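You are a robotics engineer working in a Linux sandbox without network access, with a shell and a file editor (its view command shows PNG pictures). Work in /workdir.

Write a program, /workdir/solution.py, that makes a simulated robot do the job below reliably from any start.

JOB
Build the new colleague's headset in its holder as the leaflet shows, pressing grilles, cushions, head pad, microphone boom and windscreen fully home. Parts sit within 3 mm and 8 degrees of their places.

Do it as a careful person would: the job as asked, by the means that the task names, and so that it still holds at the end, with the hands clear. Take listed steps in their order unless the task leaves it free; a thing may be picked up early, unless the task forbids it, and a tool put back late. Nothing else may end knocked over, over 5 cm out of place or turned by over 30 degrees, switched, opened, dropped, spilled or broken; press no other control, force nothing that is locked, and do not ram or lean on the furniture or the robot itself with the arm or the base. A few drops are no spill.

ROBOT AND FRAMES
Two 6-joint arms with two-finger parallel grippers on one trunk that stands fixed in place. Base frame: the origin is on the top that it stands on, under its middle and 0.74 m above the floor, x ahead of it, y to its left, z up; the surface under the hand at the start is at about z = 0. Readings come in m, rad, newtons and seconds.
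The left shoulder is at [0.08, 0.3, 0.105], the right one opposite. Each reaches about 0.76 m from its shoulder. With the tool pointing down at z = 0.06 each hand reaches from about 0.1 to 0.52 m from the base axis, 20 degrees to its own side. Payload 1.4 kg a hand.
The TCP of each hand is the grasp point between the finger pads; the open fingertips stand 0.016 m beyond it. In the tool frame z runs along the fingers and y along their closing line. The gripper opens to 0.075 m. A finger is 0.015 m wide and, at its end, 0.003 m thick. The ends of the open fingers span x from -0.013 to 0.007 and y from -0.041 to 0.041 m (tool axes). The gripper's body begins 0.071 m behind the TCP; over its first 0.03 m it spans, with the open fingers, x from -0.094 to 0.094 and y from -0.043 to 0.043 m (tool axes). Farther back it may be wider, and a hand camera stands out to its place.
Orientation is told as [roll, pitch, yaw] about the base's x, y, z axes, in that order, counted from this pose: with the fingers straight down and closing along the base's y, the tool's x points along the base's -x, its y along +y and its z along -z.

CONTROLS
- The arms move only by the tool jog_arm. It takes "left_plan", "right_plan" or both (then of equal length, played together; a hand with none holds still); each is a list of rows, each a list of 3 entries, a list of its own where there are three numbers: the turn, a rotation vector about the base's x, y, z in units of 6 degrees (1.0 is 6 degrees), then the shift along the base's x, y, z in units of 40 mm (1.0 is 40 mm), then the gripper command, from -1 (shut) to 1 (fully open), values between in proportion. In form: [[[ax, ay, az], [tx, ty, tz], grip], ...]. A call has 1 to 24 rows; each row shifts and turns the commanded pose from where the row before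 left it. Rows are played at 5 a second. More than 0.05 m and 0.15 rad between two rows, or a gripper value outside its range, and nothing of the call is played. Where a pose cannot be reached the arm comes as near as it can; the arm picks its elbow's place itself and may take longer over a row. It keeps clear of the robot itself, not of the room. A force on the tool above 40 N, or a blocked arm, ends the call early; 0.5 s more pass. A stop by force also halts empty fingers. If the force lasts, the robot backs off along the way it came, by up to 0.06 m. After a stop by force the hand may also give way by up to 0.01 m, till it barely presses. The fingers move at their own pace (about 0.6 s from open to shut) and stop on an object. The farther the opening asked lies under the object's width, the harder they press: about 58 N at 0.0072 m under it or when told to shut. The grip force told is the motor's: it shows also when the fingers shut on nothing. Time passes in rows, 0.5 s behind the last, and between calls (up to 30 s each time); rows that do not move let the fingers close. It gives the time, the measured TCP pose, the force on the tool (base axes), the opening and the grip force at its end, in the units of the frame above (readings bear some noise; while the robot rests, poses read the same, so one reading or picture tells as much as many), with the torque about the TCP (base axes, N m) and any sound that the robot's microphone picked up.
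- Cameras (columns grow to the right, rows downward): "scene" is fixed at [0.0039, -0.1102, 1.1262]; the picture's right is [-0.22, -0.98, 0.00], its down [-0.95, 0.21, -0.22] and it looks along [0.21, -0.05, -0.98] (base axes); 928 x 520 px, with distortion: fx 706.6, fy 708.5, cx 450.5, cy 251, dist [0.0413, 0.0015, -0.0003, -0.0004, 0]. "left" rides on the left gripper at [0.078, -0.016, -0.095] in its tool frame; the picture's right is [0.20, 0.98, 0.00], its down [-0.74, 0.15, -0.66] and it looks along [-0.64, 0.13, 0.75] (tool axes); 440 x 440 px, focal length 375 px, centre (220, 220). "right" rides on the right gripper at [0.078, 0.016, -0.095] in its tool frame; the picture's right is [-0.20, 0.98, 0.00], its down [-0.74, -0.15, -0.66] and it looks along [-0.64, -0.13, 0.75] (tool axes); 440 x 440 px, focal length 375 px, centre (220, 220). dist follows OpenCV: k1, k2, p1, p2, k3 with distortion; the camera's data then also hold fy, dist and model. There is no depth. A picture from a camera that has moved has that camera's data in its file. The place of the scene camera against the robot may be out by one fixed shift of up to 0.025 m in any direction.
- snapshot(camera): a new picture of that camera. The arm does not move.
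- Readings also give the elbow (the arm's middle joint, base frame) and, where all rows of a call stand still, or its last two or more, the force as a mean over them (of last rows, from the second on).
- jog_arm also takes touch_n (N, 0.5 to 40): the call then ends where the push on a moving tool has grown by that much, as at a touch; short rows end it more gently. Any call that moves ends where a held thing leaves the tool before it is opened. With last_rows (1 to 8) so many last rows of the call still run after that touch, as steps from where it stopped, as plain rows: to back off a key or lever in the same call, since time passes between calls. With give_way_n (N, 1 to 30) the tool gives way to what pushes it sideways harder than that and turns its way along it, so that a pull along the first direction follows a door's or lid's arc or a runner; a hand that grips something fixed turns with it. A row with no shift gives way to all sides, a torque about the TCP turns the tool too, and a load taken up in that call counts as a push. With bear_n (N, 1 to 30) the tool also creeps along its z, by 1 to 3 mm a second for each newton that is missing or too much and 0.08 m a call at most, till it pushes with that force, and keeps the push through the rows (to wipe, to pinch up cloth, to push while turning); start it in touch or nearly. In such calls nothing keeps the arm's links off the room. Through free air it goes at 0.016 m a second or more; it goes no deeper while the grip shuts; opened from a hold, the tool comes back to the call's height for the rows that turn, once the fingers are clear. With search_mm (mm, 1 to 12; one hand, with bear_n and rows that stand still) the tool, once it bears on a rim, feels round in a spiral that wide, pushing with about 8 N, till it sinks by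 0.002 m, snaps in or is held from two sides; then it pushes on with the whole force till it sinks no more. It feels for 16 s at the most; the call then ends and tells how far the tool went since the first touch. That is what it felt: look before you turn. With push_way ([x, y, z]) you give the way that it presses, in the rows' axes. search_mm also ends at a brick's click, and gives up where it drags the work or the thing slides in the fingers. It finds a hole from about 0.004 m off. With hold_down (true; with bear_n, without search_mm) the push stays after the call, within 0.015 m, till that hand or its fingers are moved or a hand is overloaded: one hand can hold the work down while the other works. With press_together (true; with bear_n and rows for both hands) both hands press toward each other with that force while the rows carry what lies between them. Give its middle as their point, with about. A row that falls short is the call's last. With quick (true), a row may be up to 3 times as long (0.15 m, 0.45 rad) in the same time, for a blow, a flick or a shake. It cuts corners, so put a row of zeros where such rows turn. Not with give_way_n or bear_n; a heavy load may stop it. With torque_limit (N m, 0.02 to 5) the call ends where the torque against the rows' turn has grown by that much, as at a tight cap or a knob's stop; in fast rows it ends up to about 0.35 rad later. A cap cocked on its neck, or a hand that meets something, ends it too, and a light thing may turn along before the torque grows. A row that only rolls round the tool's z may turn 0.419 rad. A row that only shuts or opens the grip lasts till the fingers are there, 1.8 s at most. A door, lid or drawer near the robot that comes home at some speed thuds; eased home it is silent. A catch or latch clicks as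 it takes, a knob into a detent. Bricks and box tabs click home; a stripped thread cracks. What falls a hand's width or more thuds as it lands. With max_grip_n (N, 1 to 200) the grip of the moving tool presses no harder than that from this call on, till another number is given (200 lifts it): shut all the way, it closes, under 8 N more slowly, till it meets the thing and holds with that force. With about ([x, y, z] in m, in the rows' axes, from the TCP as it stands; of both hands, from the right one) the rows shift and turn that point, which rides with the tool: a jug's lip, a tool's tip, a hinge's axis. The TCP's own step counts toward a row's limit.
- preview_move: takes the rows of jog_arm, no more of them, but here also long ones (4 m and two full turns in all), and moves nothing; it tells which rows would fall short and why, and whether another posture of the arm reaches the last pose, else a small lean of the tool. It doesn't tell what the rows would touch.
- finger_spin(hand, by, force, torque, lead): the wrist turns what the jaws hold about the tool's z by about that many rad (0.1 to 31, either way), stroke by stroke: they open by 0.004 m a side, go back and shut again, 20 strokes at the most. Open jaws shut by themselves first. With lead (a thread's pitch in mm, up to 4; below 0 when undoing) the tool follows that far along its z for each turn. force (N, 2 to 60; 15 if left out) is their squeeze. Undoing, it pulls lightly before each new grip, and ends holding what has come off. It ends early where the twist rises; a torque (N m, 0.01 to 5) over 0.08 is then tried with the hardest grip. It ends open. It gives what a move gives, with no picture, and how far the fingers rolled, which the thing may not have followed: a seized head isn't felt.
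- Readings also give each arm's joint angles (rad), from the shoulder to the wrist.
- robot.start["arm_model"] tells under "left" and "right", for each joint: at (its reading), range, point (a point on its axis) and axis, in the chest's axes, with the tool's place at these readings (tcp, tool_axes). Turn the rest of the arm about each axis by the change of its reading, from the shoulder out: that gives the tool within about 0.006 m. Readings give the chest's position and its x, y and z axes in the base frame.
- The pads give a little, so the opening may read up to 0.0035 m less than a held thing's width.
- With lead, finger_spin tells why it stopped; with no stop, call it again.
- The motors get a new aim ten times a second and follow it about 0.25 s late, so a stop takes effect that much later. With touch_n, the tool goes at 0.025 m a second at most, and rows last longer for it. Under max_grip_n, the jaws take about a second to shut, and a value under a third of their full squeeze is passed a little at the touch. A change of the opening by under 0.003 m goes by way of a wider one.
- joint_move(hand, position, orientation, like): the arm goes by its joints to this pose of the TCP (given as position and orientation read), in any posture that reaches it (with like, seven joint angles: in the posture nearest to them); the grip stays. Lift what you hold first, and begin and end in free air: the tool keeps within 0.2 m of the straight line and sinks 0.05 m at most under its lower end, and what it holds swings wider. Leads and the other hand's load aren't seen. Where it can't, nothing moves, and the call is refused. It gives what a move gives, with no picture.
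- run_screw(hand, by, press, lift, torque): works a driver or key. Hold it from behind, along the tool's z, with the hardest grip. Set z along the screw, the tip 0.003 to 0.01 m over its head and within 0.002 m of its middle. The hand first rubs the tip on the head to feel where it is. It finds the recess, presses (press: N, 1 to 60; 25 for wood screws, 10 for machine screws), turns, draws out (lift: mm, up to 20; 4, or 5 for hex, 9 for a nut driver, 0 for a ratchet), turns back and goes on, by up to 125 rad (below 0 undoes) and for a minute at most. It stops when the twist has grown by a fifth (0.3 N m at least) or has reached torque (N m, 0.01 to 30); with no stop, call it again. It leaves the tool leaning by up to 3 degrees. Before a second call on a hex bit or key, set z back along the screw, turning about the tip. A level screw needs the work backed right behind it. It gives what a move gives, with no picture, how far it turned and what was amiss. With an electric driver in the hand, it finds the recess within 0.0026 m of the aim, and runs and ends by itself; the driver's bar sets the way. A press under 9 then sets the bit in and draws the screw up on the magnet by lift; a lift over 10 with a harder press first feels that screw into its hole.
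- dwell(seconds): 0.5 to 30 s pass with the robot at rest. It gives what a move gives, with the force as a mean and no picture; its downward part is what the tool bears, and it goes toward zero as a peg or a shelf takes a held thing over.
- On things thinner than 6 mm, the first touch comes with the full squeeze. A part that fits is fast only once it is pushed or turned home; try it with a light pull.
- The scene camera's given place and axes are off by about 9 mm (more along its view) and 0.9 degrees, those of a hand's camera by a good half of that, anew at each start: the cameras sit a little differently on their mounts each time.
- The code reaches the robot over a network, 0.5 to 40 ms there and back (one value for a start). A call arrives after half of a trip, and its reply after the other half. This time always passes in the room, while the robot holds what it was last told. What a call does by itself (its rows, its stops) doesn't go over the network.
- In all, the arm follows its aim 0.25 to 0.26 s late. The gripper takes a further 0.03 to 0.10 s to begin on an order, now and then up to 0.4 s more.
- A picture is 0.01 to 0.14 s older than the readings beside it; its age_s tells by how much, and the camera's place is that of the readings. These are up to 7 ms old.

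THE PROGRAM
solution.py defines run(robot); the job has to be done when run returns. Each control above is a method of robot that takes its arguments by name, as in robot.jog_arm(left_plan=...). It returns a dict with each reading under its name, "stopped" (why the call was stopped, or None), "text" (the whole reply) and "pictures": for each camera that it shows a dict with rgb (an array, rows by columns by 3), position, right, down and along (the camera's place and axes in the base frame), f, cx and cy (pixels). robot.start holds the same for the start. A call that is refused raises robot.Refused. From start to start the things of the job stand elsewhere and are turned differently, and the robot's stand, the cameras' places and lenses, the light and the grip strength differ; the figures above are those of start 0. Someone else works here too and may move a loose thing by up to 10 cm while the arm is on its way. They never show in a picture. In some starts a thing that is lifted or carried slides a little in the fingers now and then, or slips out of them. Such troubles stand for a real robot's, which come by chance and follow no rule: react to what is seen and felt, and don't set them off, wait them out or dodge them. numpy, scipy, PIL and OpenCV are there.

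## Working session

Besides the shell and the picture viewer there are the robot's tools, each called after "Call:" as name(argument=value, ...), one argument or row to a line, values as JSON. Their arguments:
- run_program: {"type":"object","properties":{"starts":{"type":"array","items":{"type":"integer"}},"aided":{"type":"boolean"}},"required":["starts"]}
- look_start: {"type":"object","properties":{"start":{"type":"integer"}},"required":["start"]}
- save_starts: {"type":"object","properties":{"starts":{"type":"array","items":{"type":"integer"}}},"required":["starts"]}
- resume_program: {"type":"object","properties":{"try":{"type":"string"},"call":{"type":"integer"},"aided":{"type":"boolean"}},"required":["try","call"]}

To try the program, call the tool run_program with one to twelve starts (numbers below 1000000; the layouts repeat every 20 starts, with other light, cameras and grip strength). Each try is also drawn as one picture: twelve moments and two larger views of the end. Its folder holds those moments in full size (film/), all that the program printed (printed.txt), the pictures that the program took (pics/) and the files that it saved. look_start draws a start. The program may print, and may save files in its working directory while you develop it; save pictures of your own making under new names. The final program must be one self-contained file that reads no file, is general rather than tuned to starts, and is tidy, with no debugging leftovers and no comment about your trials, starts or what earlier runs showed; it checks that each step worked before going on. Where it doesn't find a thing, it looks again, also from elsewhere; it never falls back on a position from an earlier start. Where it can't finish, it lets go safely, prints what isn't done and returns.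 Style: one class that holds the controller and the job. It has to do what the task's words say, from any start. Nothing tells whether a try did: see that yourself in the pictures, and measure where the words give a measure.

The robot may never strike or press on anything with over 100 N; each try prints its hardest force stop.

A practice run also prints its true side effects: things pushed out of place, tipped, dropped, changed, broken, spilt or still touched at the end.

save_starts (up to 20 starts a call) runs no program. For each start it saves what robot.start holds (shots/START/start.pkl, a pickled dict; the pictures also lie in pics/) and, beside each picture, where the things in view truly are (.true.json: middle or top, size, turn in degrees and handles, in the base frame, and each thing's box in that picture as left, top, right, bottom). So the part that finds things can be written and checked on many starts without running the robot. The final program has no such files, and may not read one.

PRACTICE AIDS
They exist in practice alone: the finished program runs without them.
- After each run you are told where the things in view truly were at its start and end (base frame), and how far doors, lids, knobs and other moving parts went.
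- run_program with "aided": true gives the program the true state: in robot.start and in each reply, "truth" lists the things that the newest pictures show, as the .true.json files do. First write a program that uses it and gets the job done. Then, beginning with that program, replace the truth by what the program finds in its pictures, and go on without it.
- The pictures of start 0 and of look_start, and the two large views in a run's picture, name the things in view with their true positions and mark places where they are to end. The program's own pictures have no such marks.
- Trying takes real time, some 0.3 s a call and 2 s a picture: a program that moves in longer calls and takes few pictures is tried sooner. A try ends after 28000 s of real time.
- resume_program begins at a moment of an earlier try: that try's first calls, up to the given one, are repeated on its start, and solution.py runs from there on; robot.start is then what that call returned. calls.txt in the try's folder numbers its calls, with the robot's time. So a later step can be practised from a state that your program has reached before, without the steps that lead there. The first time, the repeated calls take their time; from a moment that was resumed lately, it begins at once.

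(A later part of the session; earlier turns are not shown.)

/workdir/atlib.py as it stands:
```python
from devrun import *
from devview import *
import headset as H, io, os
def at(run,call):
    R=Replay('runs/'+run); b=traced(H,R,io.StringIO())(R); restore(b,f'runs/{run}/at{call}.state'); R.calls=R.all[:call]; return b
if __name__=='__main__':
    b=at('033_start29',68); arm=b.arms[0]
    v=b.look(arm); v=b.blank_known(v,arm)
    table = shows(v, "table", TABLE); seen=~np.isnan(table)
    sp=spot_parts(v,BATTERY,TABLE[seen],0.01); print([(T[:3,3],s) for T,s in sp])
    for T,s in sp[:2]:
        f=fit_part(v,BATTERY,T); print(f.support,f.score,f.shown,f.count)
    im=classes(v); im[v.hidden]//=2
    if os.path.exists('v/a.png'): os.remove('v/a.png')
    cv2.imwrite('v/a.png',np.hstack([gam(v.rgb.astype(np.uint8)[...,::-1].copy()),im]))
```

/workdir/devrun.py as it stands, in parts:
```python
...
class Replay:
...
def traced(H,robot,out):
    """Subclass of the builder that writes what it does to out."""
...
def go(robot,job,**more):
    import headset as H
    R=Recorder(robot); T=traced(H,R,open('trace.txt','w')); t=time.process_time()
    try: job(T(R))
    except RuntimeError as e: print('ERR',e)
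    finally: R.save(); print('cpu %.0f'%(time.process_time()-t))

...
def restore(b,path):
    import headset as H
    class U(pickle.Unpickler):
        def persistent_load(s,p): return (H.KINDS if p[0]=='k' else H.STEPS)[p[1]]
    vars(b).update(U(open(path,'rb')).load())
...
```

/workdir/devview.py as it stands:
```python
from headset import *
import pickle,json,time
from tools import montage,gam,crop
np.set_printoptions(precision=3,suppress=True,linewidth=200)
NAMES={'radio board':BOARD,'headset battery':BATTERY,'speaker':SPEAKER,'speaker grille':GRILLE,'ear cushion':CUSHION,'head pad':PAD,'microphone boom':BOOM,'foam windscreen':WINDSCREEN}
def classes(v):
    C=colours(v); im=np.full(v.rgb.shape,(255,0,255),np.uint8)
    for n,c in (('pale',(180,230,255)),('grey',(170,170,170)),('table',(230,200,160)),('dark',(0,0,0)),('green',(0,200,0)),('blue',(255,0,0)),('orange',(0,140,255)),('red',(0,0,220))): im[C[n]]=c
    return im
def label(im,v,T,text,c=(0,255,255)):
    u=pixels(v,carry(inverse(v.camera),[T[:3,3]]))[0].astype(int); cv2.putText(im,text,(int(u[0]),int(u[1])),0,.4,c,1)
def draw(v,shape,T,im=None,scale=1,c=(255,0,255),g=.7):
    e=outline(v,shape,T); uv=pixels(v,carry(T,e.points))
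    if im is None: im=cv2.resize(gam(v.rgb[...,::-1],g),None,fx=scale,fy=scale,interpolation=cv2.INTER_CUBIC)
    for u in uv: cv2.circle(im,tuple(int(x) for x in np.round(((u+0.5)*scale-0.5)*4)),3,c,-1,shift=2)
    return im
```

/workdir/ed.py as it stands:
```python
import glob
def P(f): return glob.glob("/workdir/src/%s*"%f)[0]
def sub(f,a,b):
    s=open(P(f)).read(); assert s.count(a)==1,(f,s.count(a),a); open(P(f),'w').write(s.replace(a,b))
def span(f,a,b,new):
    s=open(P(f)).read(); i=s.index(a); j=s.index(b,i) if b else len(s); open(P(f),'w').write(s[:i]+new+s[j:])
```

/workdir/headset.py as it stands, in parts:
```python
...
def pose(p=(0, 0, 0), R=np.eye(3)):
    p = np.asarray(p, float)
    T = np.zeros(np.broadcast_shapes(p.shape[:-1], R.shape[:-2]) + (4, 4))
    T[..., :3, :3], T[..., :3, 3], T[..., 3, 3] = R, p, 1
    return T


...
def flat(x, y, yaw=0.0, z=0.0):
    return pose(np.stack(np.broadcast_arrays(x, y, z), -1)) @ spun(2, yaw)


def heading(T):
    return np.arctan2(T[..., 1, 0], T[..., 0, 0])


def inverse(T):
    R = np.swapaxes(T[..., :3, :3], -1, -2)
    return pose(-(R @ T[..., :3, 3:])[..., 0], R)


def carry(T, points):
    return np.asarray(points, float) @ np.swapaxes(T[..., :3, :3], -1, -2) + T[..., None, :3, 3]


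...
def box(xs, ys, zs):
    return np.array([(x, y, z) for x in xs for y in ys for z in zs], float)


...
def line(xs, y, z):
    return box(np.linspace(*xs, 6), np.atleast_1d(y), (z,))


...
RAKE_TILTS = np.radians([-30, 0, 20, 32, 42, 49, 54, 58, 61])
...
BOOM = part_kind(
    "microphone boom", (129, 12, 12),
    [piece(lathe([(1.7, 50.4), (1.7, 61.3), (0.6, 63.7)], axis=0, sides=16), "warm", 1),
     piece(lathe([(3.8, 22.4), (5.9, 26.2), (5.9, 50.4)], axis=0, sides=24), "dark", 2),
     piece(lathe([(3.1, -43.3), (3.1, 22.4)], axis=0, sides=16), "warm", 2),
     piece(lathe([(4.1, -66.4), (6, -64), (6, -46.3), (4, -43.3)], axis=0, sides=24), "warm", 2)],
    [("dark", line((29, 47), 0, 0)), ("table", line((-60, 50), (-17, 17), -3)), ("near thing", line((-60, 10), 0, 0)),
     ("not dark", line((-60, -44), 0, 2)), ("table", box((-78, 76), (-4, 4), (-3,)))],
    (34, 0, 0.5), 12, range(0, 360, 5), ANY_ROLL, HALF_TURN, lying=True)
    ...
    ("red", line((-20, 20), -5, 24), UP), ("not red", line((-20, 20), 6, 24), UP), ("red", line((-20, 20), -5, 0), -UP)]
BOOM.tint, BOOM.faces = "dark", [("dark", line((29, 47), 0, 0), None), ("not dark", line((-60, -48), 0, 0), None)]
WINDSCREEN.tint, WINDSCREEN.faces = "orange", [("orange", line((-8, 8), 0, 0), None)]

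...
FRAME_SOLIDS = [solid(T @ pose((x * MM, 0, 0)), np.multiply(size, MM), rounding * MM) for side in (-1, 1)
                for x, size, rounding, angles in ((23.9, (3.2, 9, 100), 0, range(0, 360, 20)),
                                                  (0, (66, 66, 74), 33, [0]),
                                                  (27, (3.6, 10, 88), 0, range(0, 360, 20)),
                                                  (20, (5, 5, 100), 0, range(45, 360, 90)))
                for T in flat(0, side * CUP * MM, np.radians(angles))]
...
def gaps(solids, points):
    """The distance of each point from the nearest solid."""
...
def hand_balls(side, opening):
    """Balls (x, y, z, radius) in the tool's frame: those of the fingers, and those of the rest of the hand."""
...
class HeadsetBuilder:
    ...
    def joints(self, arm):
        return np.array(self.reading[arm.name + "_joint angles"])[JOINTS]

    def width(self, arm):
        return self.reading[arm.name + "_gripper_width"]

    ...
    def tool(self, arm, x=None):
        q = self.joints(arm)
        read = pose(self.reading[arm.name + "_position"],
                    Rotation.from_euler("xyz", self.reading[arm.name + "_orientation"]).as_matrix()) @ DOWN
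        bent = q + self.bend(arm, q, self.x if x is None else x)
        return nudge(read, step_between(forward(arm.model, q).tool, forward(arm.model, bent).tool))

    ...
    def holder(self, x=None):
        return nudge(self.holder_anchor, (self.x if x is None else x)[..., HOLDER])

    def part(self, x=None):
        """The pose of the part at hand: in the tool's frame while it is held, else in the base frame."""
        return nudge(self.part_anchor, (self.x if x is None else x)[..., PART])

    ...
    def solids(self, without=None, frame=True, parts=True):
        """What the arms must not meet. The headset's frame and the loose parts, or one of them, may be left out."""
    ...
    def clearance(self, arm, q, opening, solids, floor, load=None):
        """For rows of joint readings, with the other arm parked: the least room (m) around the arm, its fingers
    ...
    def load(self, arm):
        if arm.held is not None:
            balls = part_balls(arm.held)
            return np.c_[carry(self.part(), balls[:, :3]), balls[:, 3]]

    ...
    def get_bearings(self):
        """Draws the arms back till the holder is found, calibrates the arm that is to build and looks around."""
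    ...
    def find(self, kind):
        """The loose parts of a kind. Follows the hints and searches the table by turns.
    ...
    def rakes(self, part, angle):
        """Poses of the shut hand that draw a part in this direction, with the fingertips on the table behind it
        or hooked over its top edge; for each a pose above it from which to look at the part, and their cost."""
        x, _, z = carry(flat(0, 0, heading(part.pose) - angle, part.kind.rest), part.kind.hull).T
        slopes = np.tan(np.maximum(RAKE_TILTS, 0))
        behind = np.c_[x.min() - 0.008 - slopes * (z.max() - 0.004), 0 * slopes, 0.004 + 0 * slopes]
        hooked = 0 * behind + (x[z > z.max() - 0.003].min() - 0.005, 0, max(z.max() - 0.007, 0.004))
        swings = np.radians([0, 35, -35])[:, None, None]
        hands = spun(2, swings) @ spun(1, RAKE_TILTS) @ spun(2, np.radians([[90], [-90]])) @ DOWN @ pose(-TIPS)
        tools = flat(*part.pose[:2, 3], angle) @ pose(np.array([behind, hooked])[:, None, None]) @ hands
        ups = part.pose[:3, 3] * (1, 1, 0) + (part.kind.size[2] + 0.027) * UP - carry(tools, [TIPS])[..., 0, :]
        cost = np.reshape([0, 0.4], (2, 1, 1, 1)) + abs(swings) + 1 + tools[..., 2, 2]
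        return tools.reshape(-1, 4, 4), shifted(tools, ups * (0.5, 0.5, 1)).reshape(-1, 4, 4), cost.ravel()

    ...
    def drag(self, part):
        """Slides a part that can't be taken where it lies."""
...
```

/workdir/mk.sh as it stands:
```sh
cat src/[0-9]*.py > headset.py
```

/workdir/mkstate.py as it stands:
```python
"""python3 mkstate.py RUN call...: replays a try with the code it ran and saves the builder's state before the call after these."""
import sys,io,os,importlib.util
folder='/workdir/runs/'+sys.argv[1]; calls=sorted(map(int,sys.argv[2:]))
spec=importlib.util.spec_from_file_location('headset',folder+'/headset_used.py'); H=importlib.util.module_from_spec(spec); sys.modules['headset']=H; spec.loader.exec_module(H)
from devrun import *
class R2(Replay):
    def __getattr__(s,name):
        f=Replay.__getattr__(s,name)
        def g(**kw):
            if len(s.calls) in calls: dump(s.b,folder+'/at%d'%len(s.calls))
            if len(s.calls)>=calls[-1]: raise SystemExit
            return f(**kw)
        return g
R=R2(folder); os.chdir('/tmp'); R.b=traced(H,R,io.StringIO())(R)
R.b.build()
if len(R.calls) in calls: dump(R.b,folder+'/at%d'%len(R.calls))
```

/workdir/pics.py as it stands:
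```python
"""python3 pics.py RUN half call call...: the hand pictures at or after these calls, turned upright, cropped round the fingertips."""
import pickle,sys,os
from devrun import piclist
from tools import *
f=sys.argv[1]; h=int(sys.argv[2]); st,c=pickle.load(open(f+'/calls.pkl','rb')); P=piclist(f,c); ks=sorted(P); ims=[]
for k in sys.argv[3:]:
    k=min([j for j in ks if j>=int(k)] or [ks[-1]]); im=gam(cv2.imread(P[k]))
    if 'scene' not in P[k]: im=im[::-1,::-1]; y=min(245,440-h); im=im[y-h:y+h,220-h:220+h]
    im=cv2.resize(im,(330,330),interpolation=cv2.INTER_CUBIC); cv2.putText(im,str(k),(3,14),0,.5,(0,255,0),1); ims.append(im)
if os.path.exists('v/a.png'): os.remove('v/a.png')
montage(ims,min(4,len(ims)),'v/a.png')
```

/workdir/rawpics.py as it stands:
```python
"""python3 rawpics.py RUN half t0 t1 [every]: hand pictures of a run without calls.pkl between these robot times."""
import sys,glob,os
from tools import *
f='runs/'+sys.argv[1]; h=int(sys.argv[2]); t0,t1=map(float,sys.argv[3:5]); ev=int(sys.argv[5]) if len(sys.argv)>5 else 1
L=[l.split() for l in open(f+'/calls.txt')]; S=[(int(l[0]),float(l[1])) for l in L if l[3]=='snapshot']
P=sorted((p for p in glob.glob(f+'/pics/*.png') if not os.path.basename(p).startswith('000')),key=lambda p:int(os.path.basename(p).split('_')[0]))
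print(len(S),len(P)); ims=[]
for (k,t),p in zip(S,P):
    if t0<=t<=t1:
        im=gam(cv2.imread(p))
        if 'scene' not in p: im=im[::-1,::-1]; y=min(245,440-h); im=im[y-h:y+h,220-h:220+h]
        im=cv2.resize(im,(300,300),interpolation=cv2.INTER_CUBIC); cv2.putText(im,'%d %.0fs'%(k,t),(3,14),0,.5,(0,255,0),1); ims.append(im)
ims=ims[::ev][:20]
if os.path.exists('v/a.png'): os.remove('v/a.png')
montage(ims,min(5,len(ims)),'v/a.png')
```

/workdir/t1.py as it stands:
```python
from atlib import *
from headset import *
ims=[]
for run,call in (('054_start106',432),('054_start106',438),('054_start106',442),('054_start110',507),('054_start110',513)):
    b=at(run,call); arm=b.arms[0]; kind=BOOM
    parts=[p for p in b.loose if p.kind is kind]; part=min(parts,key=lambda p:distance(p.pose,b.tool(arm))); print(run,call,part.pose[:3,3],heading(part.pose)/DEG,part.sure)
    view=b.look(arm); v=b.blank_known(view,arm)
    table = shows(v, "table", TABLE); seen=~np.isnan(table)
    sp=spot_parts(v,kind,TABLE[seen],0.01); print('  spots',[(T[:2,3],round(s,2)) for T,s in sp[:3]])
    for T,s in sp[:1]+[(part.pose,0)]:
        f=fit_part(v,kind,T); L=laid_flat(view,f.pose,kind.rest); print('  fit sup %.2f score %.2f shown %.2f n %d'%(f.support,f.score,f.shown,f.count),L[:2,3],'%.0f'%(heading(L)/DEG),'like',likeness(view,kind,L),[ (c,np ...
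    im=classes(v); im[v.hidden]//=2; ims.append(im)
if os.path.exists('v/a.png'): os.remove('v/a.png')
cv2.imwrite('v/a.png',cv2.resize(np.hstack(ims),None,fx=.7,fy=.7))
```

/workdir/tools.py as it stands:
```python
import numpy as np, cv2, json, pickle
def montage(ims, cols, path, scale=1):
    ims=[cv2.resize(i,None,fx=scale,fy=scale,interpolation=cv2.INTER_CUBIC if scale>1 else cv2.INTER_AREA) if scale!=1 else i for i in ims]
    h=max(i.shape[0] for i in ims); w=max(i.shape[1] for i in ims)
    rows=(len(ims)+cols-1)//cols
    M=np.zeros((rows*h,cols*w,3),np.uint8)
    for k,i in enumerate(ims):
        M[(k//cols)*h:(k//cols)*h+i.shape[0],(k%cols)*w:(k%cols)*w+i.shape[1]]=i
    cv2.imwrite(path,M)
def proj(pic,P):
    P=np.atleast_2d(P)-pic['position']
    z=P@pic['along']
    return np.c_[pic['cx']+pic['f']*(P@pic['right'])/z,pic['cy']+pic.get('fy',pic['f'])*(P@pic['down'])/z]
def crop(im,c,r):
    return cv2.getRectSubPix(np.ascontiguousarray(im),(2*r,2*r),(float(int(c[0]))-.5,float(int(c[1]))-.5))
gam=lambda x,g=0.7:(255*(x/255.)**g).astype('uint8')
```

View /workdir/v/a.png

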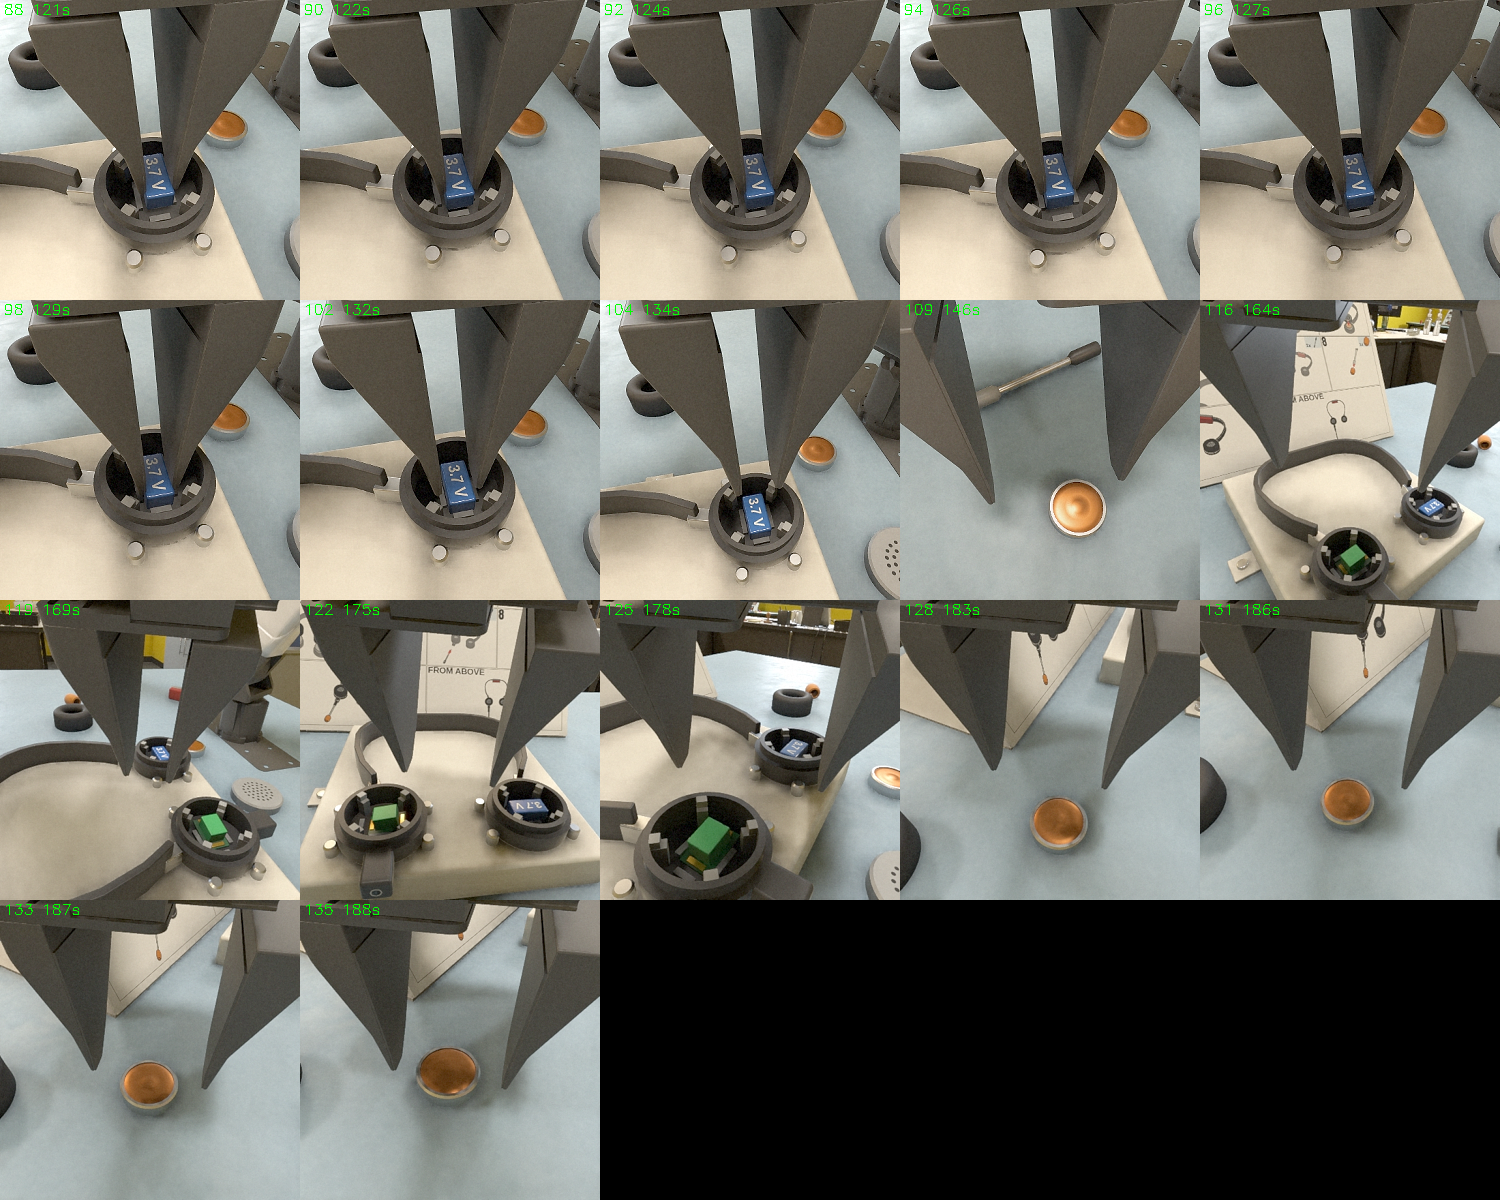

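```bash
cd /workdir; python3 rawpics.py 053_start110 220 220 252 1; python3 - <<'E'
import glob,json,os,numpy as np
f='/workdir/runs/053_start110'
L=[l.split() for l in open(f+'/calls.txt')]; S=[(int(l[0]),float(l[1])) for l in L if l[3]=='snapshot']
P=sorted((p for p in glob.glob(f+'/pics/*.png') if not os.path.basename(p).startswith('000')),key=lambda p:int(os.path.basename(p).split('_')[0]))
import cv2
for (k,t),p in zip(S,P):
    if k in (109,128,174,177,181,197):
        j=json.load(open(p[:-3]+'json')); im=cv2.imread(p).astype(float)+6
        m=(np.log(im[...,2]/im[...,0])>0.9)&(im[...,2]>70)
        n,lab,stat,c=cv2.connectedComponentsWithStats(m.astype(np.uint8))
        for i in range(1,n):
            if stat[i,4]>150:
                d=np.array(j['along'])+np.array(j['right'])*(c[i,0]-220)/j['f']+np.array(j['down'])*(c[i,1]-220)/j['f']; o=np.array(j['position'])
                print(k,p[-12:],stat[i,4],(o+d*(0.011-o[2])/d[2]).round(3))
E
```

```text
890 890
109 28_right.png 3284 [0.398 0.103 0.011]
128 151_left.png 3748 [0.387 0.116 0.011]
174 01_right.png 2982 [ 0.076 -0.292  0.011]
177 05_right.png 2309 [ 0.075 -0.297  0.011]
181 09_right.png 1647 [ 0.077 -0.268  0.011]
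181 09_right.png 1020 [ 0.294 -0.448  0.011]
197 225_left.png 313 [ 0.095 -0.299  0.011]
197 225_left.png 456 [-0.174 -0.317  0.011]
197 225_left.png 645 [ 0.089 -0.485  0.011]
197 225_left.png 791 [-0.107 -1.387  0.011]
197 225_left.png 320 [-0.035 -1.327  0.011]
197 225_left.png 476 [-2.574 -4.272  0.011]
```

View /workdir/v/a.png

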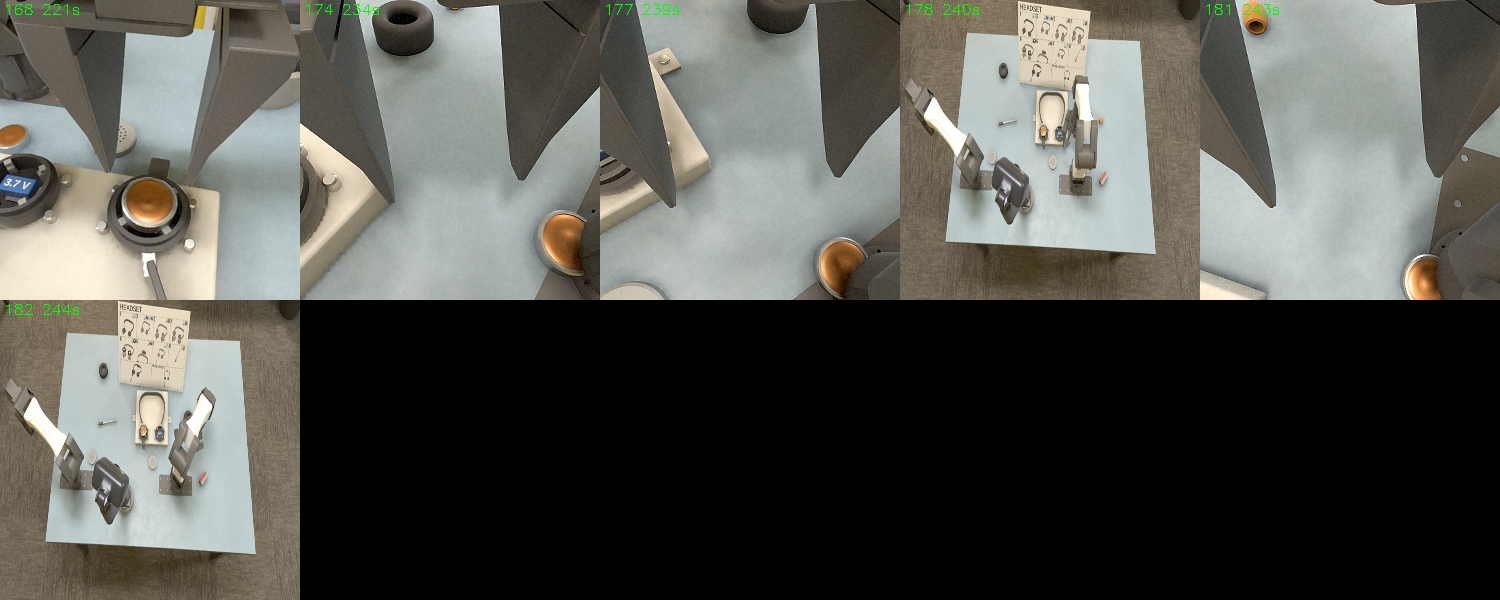

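```bash
cd /workdir; python3 - <<'E'
from ed import *
sub('2','''    [("dark", line((29, 47), 0, 0)), ("table", line((-60, 50), (-17, 17), -3)), ("near thing", line((-60, 10), 0, 0)),
     ("not dark", line((-60, -44), 0, 2)), ("table", box((-78, 76), (-4, 4), (-3,)))],''','''    [("dark", line((29, 47), (-3, 0, 3), 0)), ("table", line((-60, 50), (-17, 17), -3)),
     ("near thing", line((-60, 10), 0, 0)), ("not dark", line((-60, -44), 0, 2)),
     ("table", box((-78, 76), (-4, 4), (-3,)))],''')
sub('2','''BOOM.tint, BOOM.faces = "dark", [("dark", line((29, 47), 0, 0), None), ("not dark", line((-60, -48), 0, 0), None)]''','''BOOM.tint, BOOM.faces = "dark", [
    ("dark", line((29, 47), (-3, 0, 3), 0), None), ("not dark", line((-60, -48), 0, 0), None)]''')
sub('6','''        x, _, z = carry(flat(0, 0, heading(part.pose) - angle, part.kind.rest), part.kind.hull).T
        slopes = np.tan(np.maximum(RAKE_TILTS, 0))
''','''        skew, slopes = heading(part.pose) - angle, np.tan(np.maximum(RAKE_TILTS, 0))
        x, _, z = carry(flat(0, 0, skew, part.kind.rest), part.kind.hull).T
        x = np.maximum(x, -(part.kind.size[1] / 2 + 0.01 * abs(np.cos(skew))) / max(abs(np.sin(skew)), 0.01))
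''')
E
sh mk.sh; python3 t1.py | grep fit | cut -c1-100; cat > solution.py <<'E'
import sys; sys.path.insert(0,'/workdir')
from devrun import *
import headset as H
def job(b):
    b.get_bearings()
    for k in range(2):
        p=b.find(H.BOOM)[0]; print('boom',p.pose[:2,3],H.heading(p.pose)/H.DEG)
        pd=b.plan_drag; 
        def spy(part): 
            r=pd(part); print('  way',r.way,'cost',r.cost,r.arm.name); return r
        b.plan_drag=spy; b.drag(p); b.plan_drag=pd
    p=b.find(H.BOOM)[0]; print('boom',p.pose[:2,3],H.heading(p.pose)/H.DEG)
def run(robot): go(robot,job)
E
```

```text
  fit sup 0.69 score 0.61 shown 1.00 n 176 [0.249 0.233] 138 like 0.7222222222222222 [('dark', np.fl
  fit sup 0.69 score 0.61 shown 1.00 n 175 [0.249 0.233] 138 like 0.7222222222222222 [('dark', np.fl
  fit sup 0.67 score 0.58 shown 1.00 n 175 [0.249 0.234] 138 like 0.7222222222222222 [('dark', np.fl
  fit sup 0.67 score 0.58 shown 1.00 n 175 [0.249 0.234] 138 like 0.7222222222222222 [('dark', np.fl
  fit sup 0.62 score 0.58 shown 0.96 n 177 [0.248 0.23 ] 138 like 0.7222222222222222 [('dark', np.fl
  fit sup 0.02 score 0.02 shown 1.00 n 189 [0.253 0.231] -6 like 0.0 [('dark', np.float64(0.0)), ('t
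  fit sup 0.59 score 0.49 shown 1.00 n 158 [0.281 0.147] 101 like 0.4444444444444444 [('dark', np.fl
  fit sup 0.60 score 0.50 shown 1.00 n 158 [0.281 0.147] 101 like 0.4444444444444444 [('dark', np.fl
  fit sup 0.54 score 0.48 shown 1.00 n 141 [0.281 0.149] 102 like 0.4444444444444444 [('dark', np.fl
  fit sup 0.53 score 0.47 shown 1.00 n 142 [0.281 0.149] 102 like 0.4444444444444444 [('dark', np.fl
```

Call:
run_program(
  starts=[106,105,104],
)

```text
start 106: the program ran to its end; ended at 180 s after 87 calls; force stops 0; side effects: none; picture: runs/055_start106/film.png
truly, at the start (base frame, m): radio board middle [0.13, 0.085, 0.006], turned 103.0 degrees; headset battery middle [0.257, -0.301, 0.006], turned 36.0 degrees; speaker middle [0.105, -0.012, 0.006], turned 19.0 degrees; speaker middle [0.511, -0.257, 0.006], turned -102.0 degrees; speaker grille middle [0.237, -0.207, 0.005], turned 173.0 degrees; ear cushion middle [0.253, -0.007, 0.013], turned 115.0 degrees; speaker grille middle [0.328, -0.429, 0.005], turned 121.0 degrees; ear cushion middle [0.448, -0.31, 0.013], turned -86.0 degrees; head pad middle [0.654, -0.499, 0.012], turned -139.0 degrees; microphone boom middle [0.252, 0.233, 0.006], turned 50.0 degrees; foam windscreen middle [0.65, -0.407, 0.011], turned 43.0 degrees; leaflet middle [0.529, 0.063, 0.133], turned -42.0 degrees; headset frame middle [0.378, -0.117, 0.041], turned -45.0 degrees
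truly, at the end (base frame, m): radio board middle [0.13, 0.085, 0.006], turned 103.0 degrees; headset battery middle [0.257, -0.301, 0.006], turned 36.0 degrees; speaker middle [0.105, -0.012, 0.006], turned 19.0 degrees; speaker middle [0.511, -0.257, 0.006], turned -102.0 degrees; speaker grille middle [0.237, -0.207, 0.005], turned 173.0 degrees; ear cushion middle [0.253, -0.007, 0.013], turned 115.0 degrees; speaker grille middle [0.328, -0.429, 0.005], turned 121.0 degrees; ear cushion middle [0.448, -0.31, 0.013], turned -86.0 degrees; head pad middle [0.654, -0.499, 0.012], turned -139.0 degrees; microphone boom middle [0.263, 0.256, 0.006], turned 67.0 degrees; foam windscreen middle [0.65, -0.407, 0.011], turned 43.0 degrees; leaflet middle [0.529, 0.063, 0.133], turned -42.0 degrees; headset frame middle [0.378, -0.117, 0.041], turned -45.0 degrees
boom [0.254 0.233] 138.2862215838088
  way [0.   0.03 0.  ] cost 0.28210849969899476 left
boom [0.253 0.239] 144.80078296142713
  way [0.008 0.029 0.   ] cost 0.23964634046954328 left
boom [0.259 0.251] 155.05885483174595
cpu 37

start 105: the program ran to its end; ended at 248 s after 116 calls; force stops 0; side effects: none; picture: runs/055_start105/film.png
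truly, at the start (base frame, m): radio board middle [0.762, 0.395, 0.006], turned -150.0 degrees; headset battery middle [0.132, 0.162, 0.006], turned 72.0 degrees; speaker middle [0.787, 0.318, 0.006], turned -172.0 degrees; speaker middle [0.179, 0.138, 0.006], turned 33.0 degrees; speaker grille middle [0.232, 0.226, 0.005], turned 148.0 degrees; ear cushion middle [0.433, 0.346, 0.013], turned 69.0 degrees; speaker grille middle [0.194, 0.043, 0.005], turned 152.0 degrees; ear cushion middle [-0.026, -0.135, 0.013], turned -147.0 degrees; head pad middle [0.164, -0.054, 0.012], turned 165.0 degrees; microphone boom middle [0.604, 0.237, 0.006], turned -37.0 degrees; foam windscreen middle [0.161, -0.229, 0.011], turned -70.0 degrees; headset frame middle [0.378, 0.117, 0.041], turned -135.0 degrees; leaflet middle [0.558, -0.063, 0.133], turned -135.0 degrees
truly, at the end (base frame, m): radio board middle [0.762, 0.395, 0.006], turned -150.0 degrees; headset battery middle [0.132, 0.162, 0.006], turned 72.0 degrees; speaker middle [0.787, 0.318, 0.006], turned -172.0 degrees; speaker middle [0.179, 0.138, 0.006], turned 33.0 degrees; speaker grille middle [0.232, 0.226, 0.005], turned 148.0 degrees; ear cushion middle [0.433, 0.346, 0.013], turned 69.0 degrees; speaker grille middle [0.194, 0.043, 0.005], turned 152.0 degrees; ear cushion middle [-0.026, -0.135, 0.013], turned -147.0 degrees; head pad middle [0.164, -0.054, 0.012], turned 165.0 degrees; microphone boom middle [0.497, 0.343, 0.006], turned -51.0 degrees; foam windscreen middle [0.161, -0.229, 0.011], turned -70.0 degrees; headset frame middle [0.378, 0.117, 0.041], turned -135.0 degrees; leaflet middle [0.558, -0.063, 0.133], turned -135.0 degrees
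boom [0.599 0.231] 51.680844702166254
  way [-0.113  0.113  0.   ] cost 0.6693029190434315 left
boom [0.498 0.336] 40.165133139614326
  way [-0.03  0.    0.  ] cost 0.10804122512817196 left
boom [0.49  0.342] 39.522851388340236
cpu 41

start 104: the program ran to its end; ended at 126 s after 67 calls; force stops 0; side effects: none; picture: runs/055_start104/film.png
truly, at the start (base frame, m): radio board middle [0.117, 0.174, 0.006], turned -33.0 degrees; headset battery middle [0.133, -0.356, 0.006], turned 68.0 degrees; speaker middle [0.214, 0.065, 0.006], turned -63.0 degrees; speaker middle [0.248, -0.306, 0.006], turned 33.0 degrees; speaker grille middle [0.353, 0.169, 0.005], turned -104.0 degrees; ear cushion middle [0.1, -0.012, 0.013], turned 13.0 degrees; speaker grille middle [0.177, -0.182, 0.005], turned 36.0 degrees; ear cushion middle [0.284, -0.51, 0.013], turned 104.0 degrees; head pad middle [0.401, -0.375, 0.012], turned 122.0 degrees; microphone boom middle [0.296, 0.275, 0.006], turned -32.0 degrees; foam windscreen middle [0.253, -0.439, 0.011], turned 3.0 degrees; headset frame middle [0.334, -0.1, 0.041], turned -90.0 degrees; leaflet middle [0.589, -0.1, 0.133], turned -90.0 degrees
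truly, at the end (base frame, m): radio board middle [0.117, 0.174, 0.006], turned -33.0 degrees; headset battery middle [0.133, -0.356, 0.006], turned 68.0 degrees; speaker middle [0.214, 0.065, 0.006], turned -63.0 degrees; speaker middle [0.248, -0.306, 0.006], turned 33.0 degrees; speaker grille middle [0.353, 0.169, 0.005], turned -104.0 degrees; ear cushion middle [0.1, -0.012, 0.013], turned 13.0 degrees; speaker grille middle [0.177, -0.182, 0.005], turned 36.0 degrees; ear cushion middle [0.284, -0.51, 0.013], turned 104.0 degrees; head pad middle [0.401, -0.375, 0.012], turned 122.0 degrees; microphone boom middle [0.274, 0.275, 0.006], turned -42.0 degrees; foam windscreen middle [0.253, -0.439, 0.011], turned 3.0 degrees; headset frame middle [0.395, -0.054, 0.042], turned -40.0 degrees
boom [0.3   0.266] 56.182746575400145
  way [-0.021 -0.021  0.   ] cost 0.06284993048466485 left
boom [0.29  0.257] 57.294936194336174
  way [-0.008  0.029  0.   ] cost 0.09700319848706722 left
boom [0.28 0.27] 46.47701318063472
cpu 24
```

View /workdir/runs/055_start104/film.png

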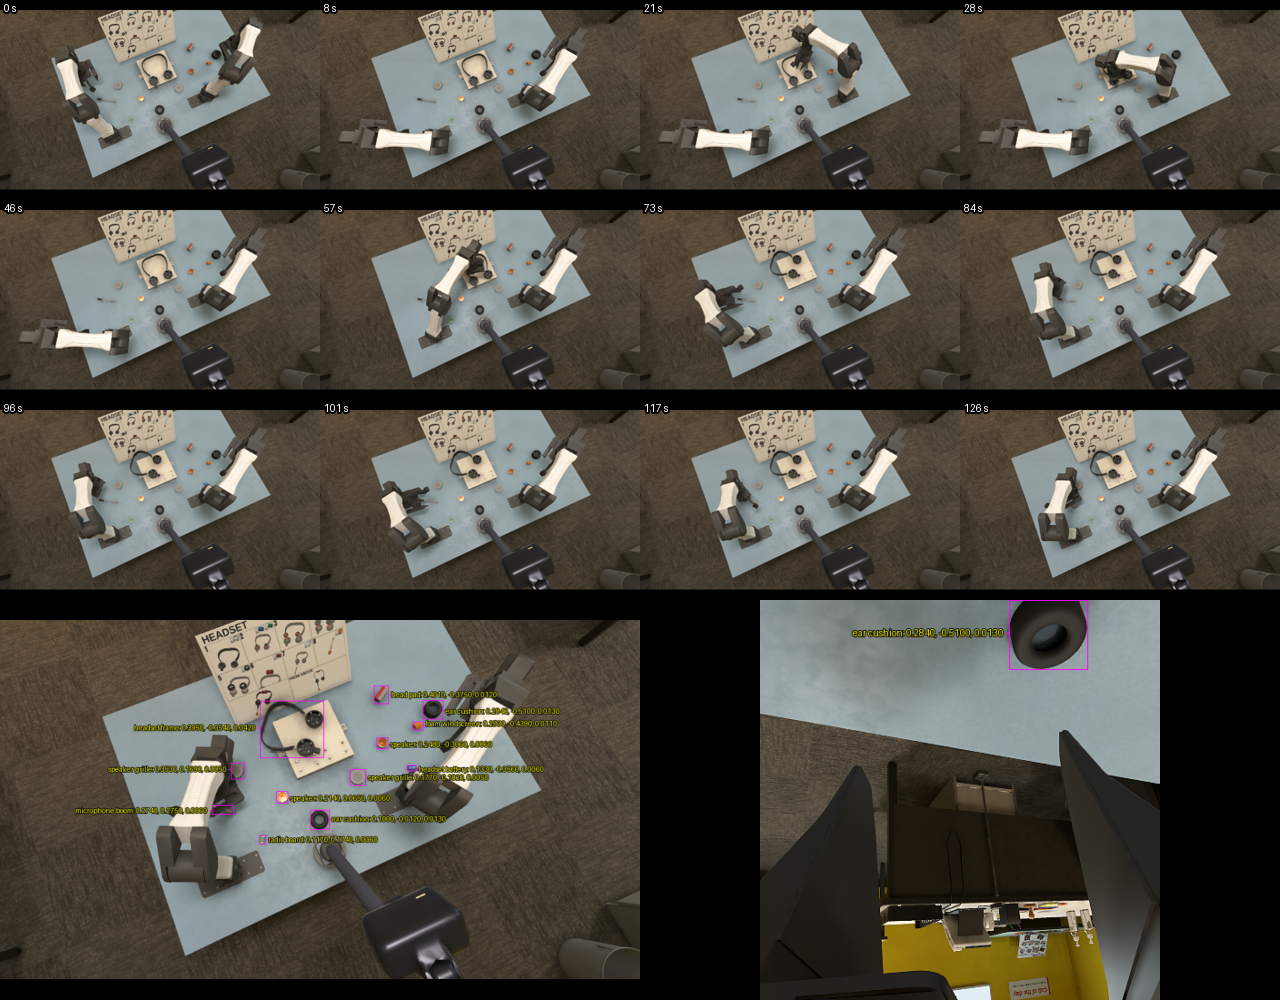

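```bash
cd /workdir; sed -e 's/  */ /g' runs/055_start104/trace.txt | grep -v "press 0" | cut -c1-120
```

```text
[3] > calibrate right
[7] learn see_fingers WIDE 0.71 sup 0.71 n 223 surp 2 [-0.4 -1.4 -5.8 1.2 -0.3 4.6]
[7] learn see_holder NO sup 0.07 n 935 surp 1 [ 3.9 -4.7 0.9 6.4 20.4 -2.5]
[7] learn see_holder WIDE 0.07 sup 0.70 n 771 surp 2 [ 23.1 -9.3 -8.4 -20.5 -8.5 16.1]
[10] learn see_fingers ok sup 0.59 n 220 surp 0 [ 0.1 0. 0. -0.5 -1. 0.6]
[10] learn see_holder ok sup 0.64 n 849 surp 2 [-0.1 0.2 -0.1 0.9 -7.1 4.9]
[14] learn see_fingers WIDE 0.74 sup 0.74 n 245 surp 0 [-0. -0. 0. 0.4 0.2 -0.3]
[14] learn see_holder ok sup 0.61 n 1037 surp 3 [-0.8 1. -1.7 -1.1 -3.9 -5.3]
[17] learn see_fingers ok sup 0.59 n 224 surp 0 [-0. 0. 0.1 0.5 -0.3 0.4]
[17] learn see_holder ok sup 0.66 n 1097 surp 3 [ 0.5 -0.4 0.5 0.6 -0.7 6.7]
[17] < calibrate True
[20] learn see_holder ok sup 0.73 n 260 surp 5 [-1.4 1.8 3.2 -6.8 -5.7 2. ]
[20] > glance 
[20] > calibrate left
[26] learn see_fingers WIDE 0.70 sup 0.70 n 225 surp 1 [ 0.1 0.4 5. 4.9 -0.5 -2.1]
[26] learn see_holder NO sup 0.40 n 790 surp 6 [ 8. -6.9 -4.8 36. 5.9 47.1]
[26] learn see_holder WIDE 0.18 sup 0.70 n 798 surp 6 [ 10.2 -8.2 -4.6 31.1 -34.5 57.8]
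[29] learn see_fingers WIDE 0.55 sup 0.55 n 200 surp 0 [-0.1 0. 0. -0.3 2.6 -0.8]
[29] learn see_holder ok sup 0.70 n 795 surp 2 [ 0.8 1.4 -0.3 -4.3 -2.1 -0.5]
[32] learn see_fingers ok sup 0.83 n 230 surp 0 [ 0. 0. 0.1 0.3 0.8 -0.2]
[32] learn see_holder ok sup 0.67 n 929 surp 4 [ 1.8 1.5 0.7 -1.5 7. 8.1]
[35] learn see_fingers WIDE 0.64 sup 0.64 n 222 surp 0 [ 0. 0. 0.2 0.7 0.4 -0.5]
[35] learn see_holder ok sup 0.69 n 945 surp 3 [ 1.7 1. 1.4 -0.2 5.8 -2.6]
[35] < calibrate True
[39] < glance None
[39] > drag microphone boom
[44] learn see_part ok sup 0.55 n 210 surp 0 [-0.8 -0.1 0.3 0.5 2.9 -3.8]
[50] < drag None
[50] > glance 
[54] < glance None
[54] > drag microphone boom
[58] learn see_part ok sup 0.58 n 194 surp 0 [-0.8 -1.3 -0.6 1.2 3.2 -3.1]
[64] < drag None
[64] > glance 
[67] < glance None
```

```bash
cd /workdir; sed -n 30,41p runs/055_start104/calls.txt | tr '\n' ';'; ls runs/055_start104/film; python3 - <<'E'
import pickle,numpy as np
np.set_printoptions(precision=3,suppress=True,linewidth=160)
from scipy.spatial.transform import Rotation as R
st,c=pickle.load(open('runs/055_start104/calls.pkl','rb'))
last=None
for i in range(26,40):
    n,kw,r=c[i]
    if n=='jog_arm':
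        if 'left_plan' in kw and last is not None:
            p=np.array(last['left_position']); Rm=R.from_euler('xyz',last['left_orientation']); out=[]
            for row in kw['left_plan']:
                p=p+np.array(row[1])*.04; Rm=R.from_rotvec(np.radians(row[0])*6)*Rm
                tips=[p+Rm.apply([0,y,-0.016]) for y in (-.04,.04)]; t=min(tips,key=lambda t:t[2]); out.append('(%.0f,%.0f,%.0f)'%tuple(t*1000))
            print(i+1,r['t'],' '.join(out),'F',r['left_ft_force'],r['stopped'],r.get('heard'))
        last=r
E
python3 pics.py runs/055_start104 220 26 29 32 35 39 43
```

```text
30 59.5 s preview_move;31 64.5 s jog_arm;32 64.5 s snapshot;33 65.0 s preview_move;34 67.2 s jog_arm;35 67.2 s snapshot;36 67.7 s preview_move;37 73.0 s jog_arm;38 74.2 s jog_arm;39 74.2 s snapshot;40 78.6 s preview_move;41 84.0 s jog_arm;00_0s.png
01_8s.png
02_21s.png
03_28s.png
04_46s.png
05_57s.png
06_73s.png
07_84s.png
08_96s.png
09_101s.png
10_117s.png
11_126s.png
31 64.5 (287,-42,89) (286,-42,89) (283,-43,89) (357,-64,89) (354,-60,89) (351,-56,89) (347,-51,89) (263,-60,90) (259,-66,89) (256,-72,89) (254,-80,88) (253,-87,88) (253,-95,88) (254,-102,88) (255,-109,88) (257,-115,88) (259,-120,89) (261,-124,89) (262,-127,90) (263,-129,90) (264,-130,90) (264,-130,90) F [0.6, -0.4, -0.2] None None
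34 67.2 (263,-129,84) (262,-128,79) (262,-126,73) (263,-123,66) (265,-121,60) (266,-119,56) (267,-118,54) (267,-118,54) F [-0.2, -0.5, -0.5] None None
37 73.0 (265,-117,41) (268,-110,44) (274,-98,48) (282,-83,54) (289,-64,61) (296,-41,69) (302,-17,78) (329,86,87) (322,116,95) (312,144,105) (298,171,114) (295,117,122) (286,141,130) (290,155,125) (258,237,116) (257,245,108) (256,252,99) (256,258,92) (254,264,85) (324,231,79) (325,241,74) (327,250,69) (327,257,66) (328,263,63) F [-0.2, 0.3, 1.1] None None
38 74.2 (330,266,69) (330,268,68) (330,268,68) F [-0.1, 0.4, 0.1] None None
```

View /workdir/v/a.png

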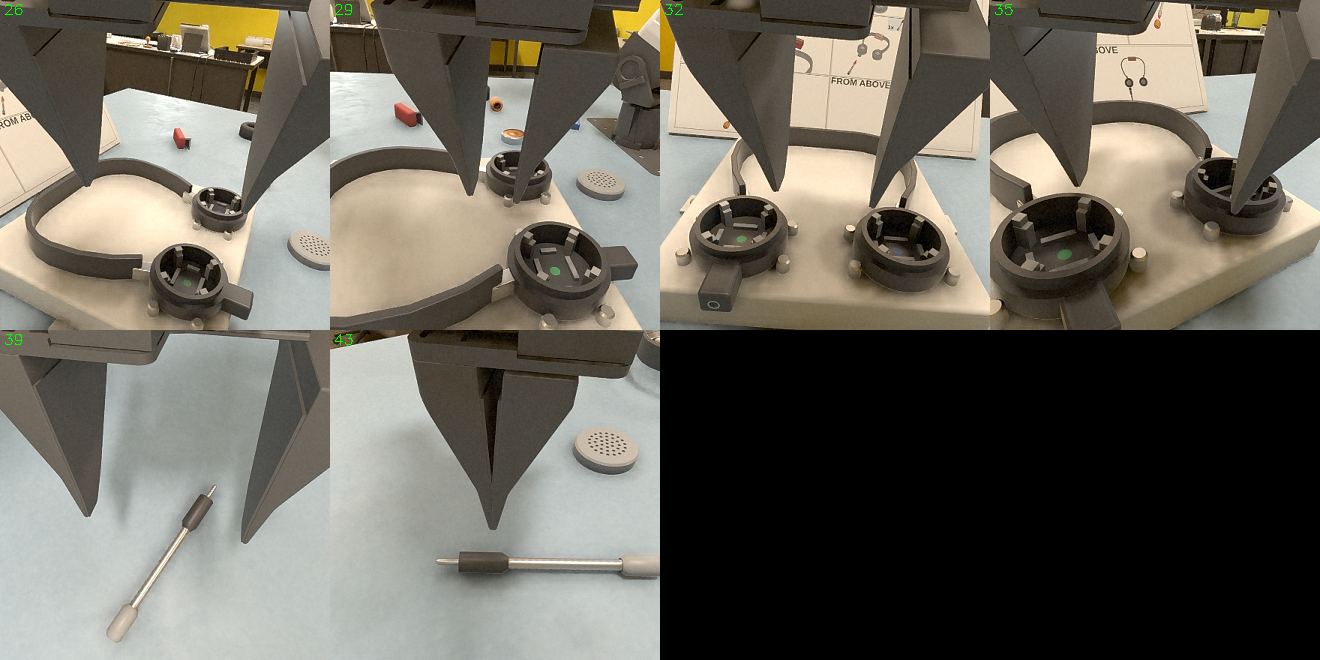

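```bash
cd /workdir; python3 mkstate.py 055_start104 32 35 > /dev/null; cat > t3.py <<'E'
from atlib import *
from headset import *
import re,glob
b=at('055_start104',35); arm=b.arms[0]
print('104 at 35: room',b.clearance(arm,b.joints(arm)[None],b.width(arm),b.solids(),0), 'aim', b.clearance(arm,arm.aim[None],b.width(arm),b.solids(),0))
f=hand_balls(arm.side,b.width(arm))[0]; c=carry(inverse(b.holder())@b.tool(arm),f[:,:3]); print('lowest finger in holder',c[c[:,2].argmin()], 'frame gap',(gaps(FRAME_SOLIDS,c)-f[:,3]).min())
for d in sorted(glob.glob('runs/050_start*')+glob.glob('runs/054_start*')):
    R=Replay(d); b=traced(H,R,io.StringIO())(R); st=sorted(glob.glob(d+'/s*_*.state'),key=lambda p:int(re.findall(r'_(\d+).state',p)[0]))
    restore(b,st[-1]); b.loose=[]; M=list(b.mounted); depth=0; out=[]; n=-1
    spans=[]; 
    for l in open(d+'/trace.txt'):
        k=int(l[1:l.index(']')]) if l.startswith('[') else None
        if '> carry_out' in l: n+=1
        if '> calibrate' in l or '> glance' in l: spans.append([k,None,max(n,0),l.split()[2][0]]); 
        if '< calibrate' in l or '< glance' in l: [s for s in spans if s[1] is None][-1][1]=k
    seen=set()
    for a,z,n,w in spans[::-1]:
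        b.mounted=M[:n]
        for k in range(a+1,(z or a)+1):
            if R.all[k-1][0]=='snapshot' and k not in seen and R.all[k-1][1]['camera']!='scene':
                seen.add(k); arm=b.arms[R.all[k-1][1]['camera']=='right']; b.reading=[c for c in R.all[:k] if c[0]=='jog_arm'][-1][2]
                room=b.clearance(arm,b.joints(arm)[None],b.width(arm),b.solids(),0)[0][0]
                if room<0.012: out.append('%s%d:%.0f'%(w,k,room*1000))
    print(d[5:],len(seen),' '.join(out))
E
python3 t3.py
```

```text
104 at 35: room (array([-0.]), array([0.052])) aim (array([0.005]), array([0.057]))
lowest finger in holder [0.026 0.035 0.054] frame gap 0.0035896699237338418
050_start81 29 g546:9 g537:-0 c34:-1 c16:5
050_start82 40 g625:5 g610:8 g604:4 g572:9 g539:7 c41:1 c17:7
050_start83 15 c16:5
050_start84 15 c35:-0 c17:5
050_start86 60 g719:3 g646:11 g639:10 c16:1
050_start87 29 c208:4 c212:11 c16:2
050_start90 24 g529:-1 c143:2 g43:10 c17:5
050_start91 17 c240:7 g183:5 c35:4
050_start92 15 c383:10 c16:4
050_start93 17 g39:3 c33:2
050_start94 15 c42:12 c45:-3 c18:2
050_start95 42 g597:6 g590:11 g582:3 g570:10 g558:11 g538:8 g514:6 g506:8 c285:5 c16:2
054_start106 34 g528:7 g463:6 c17:5
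054_start109 18 c226:11 c230:6 g146:9 c16:2
054_start110 15 g268:10 c137:2 c17:7
```

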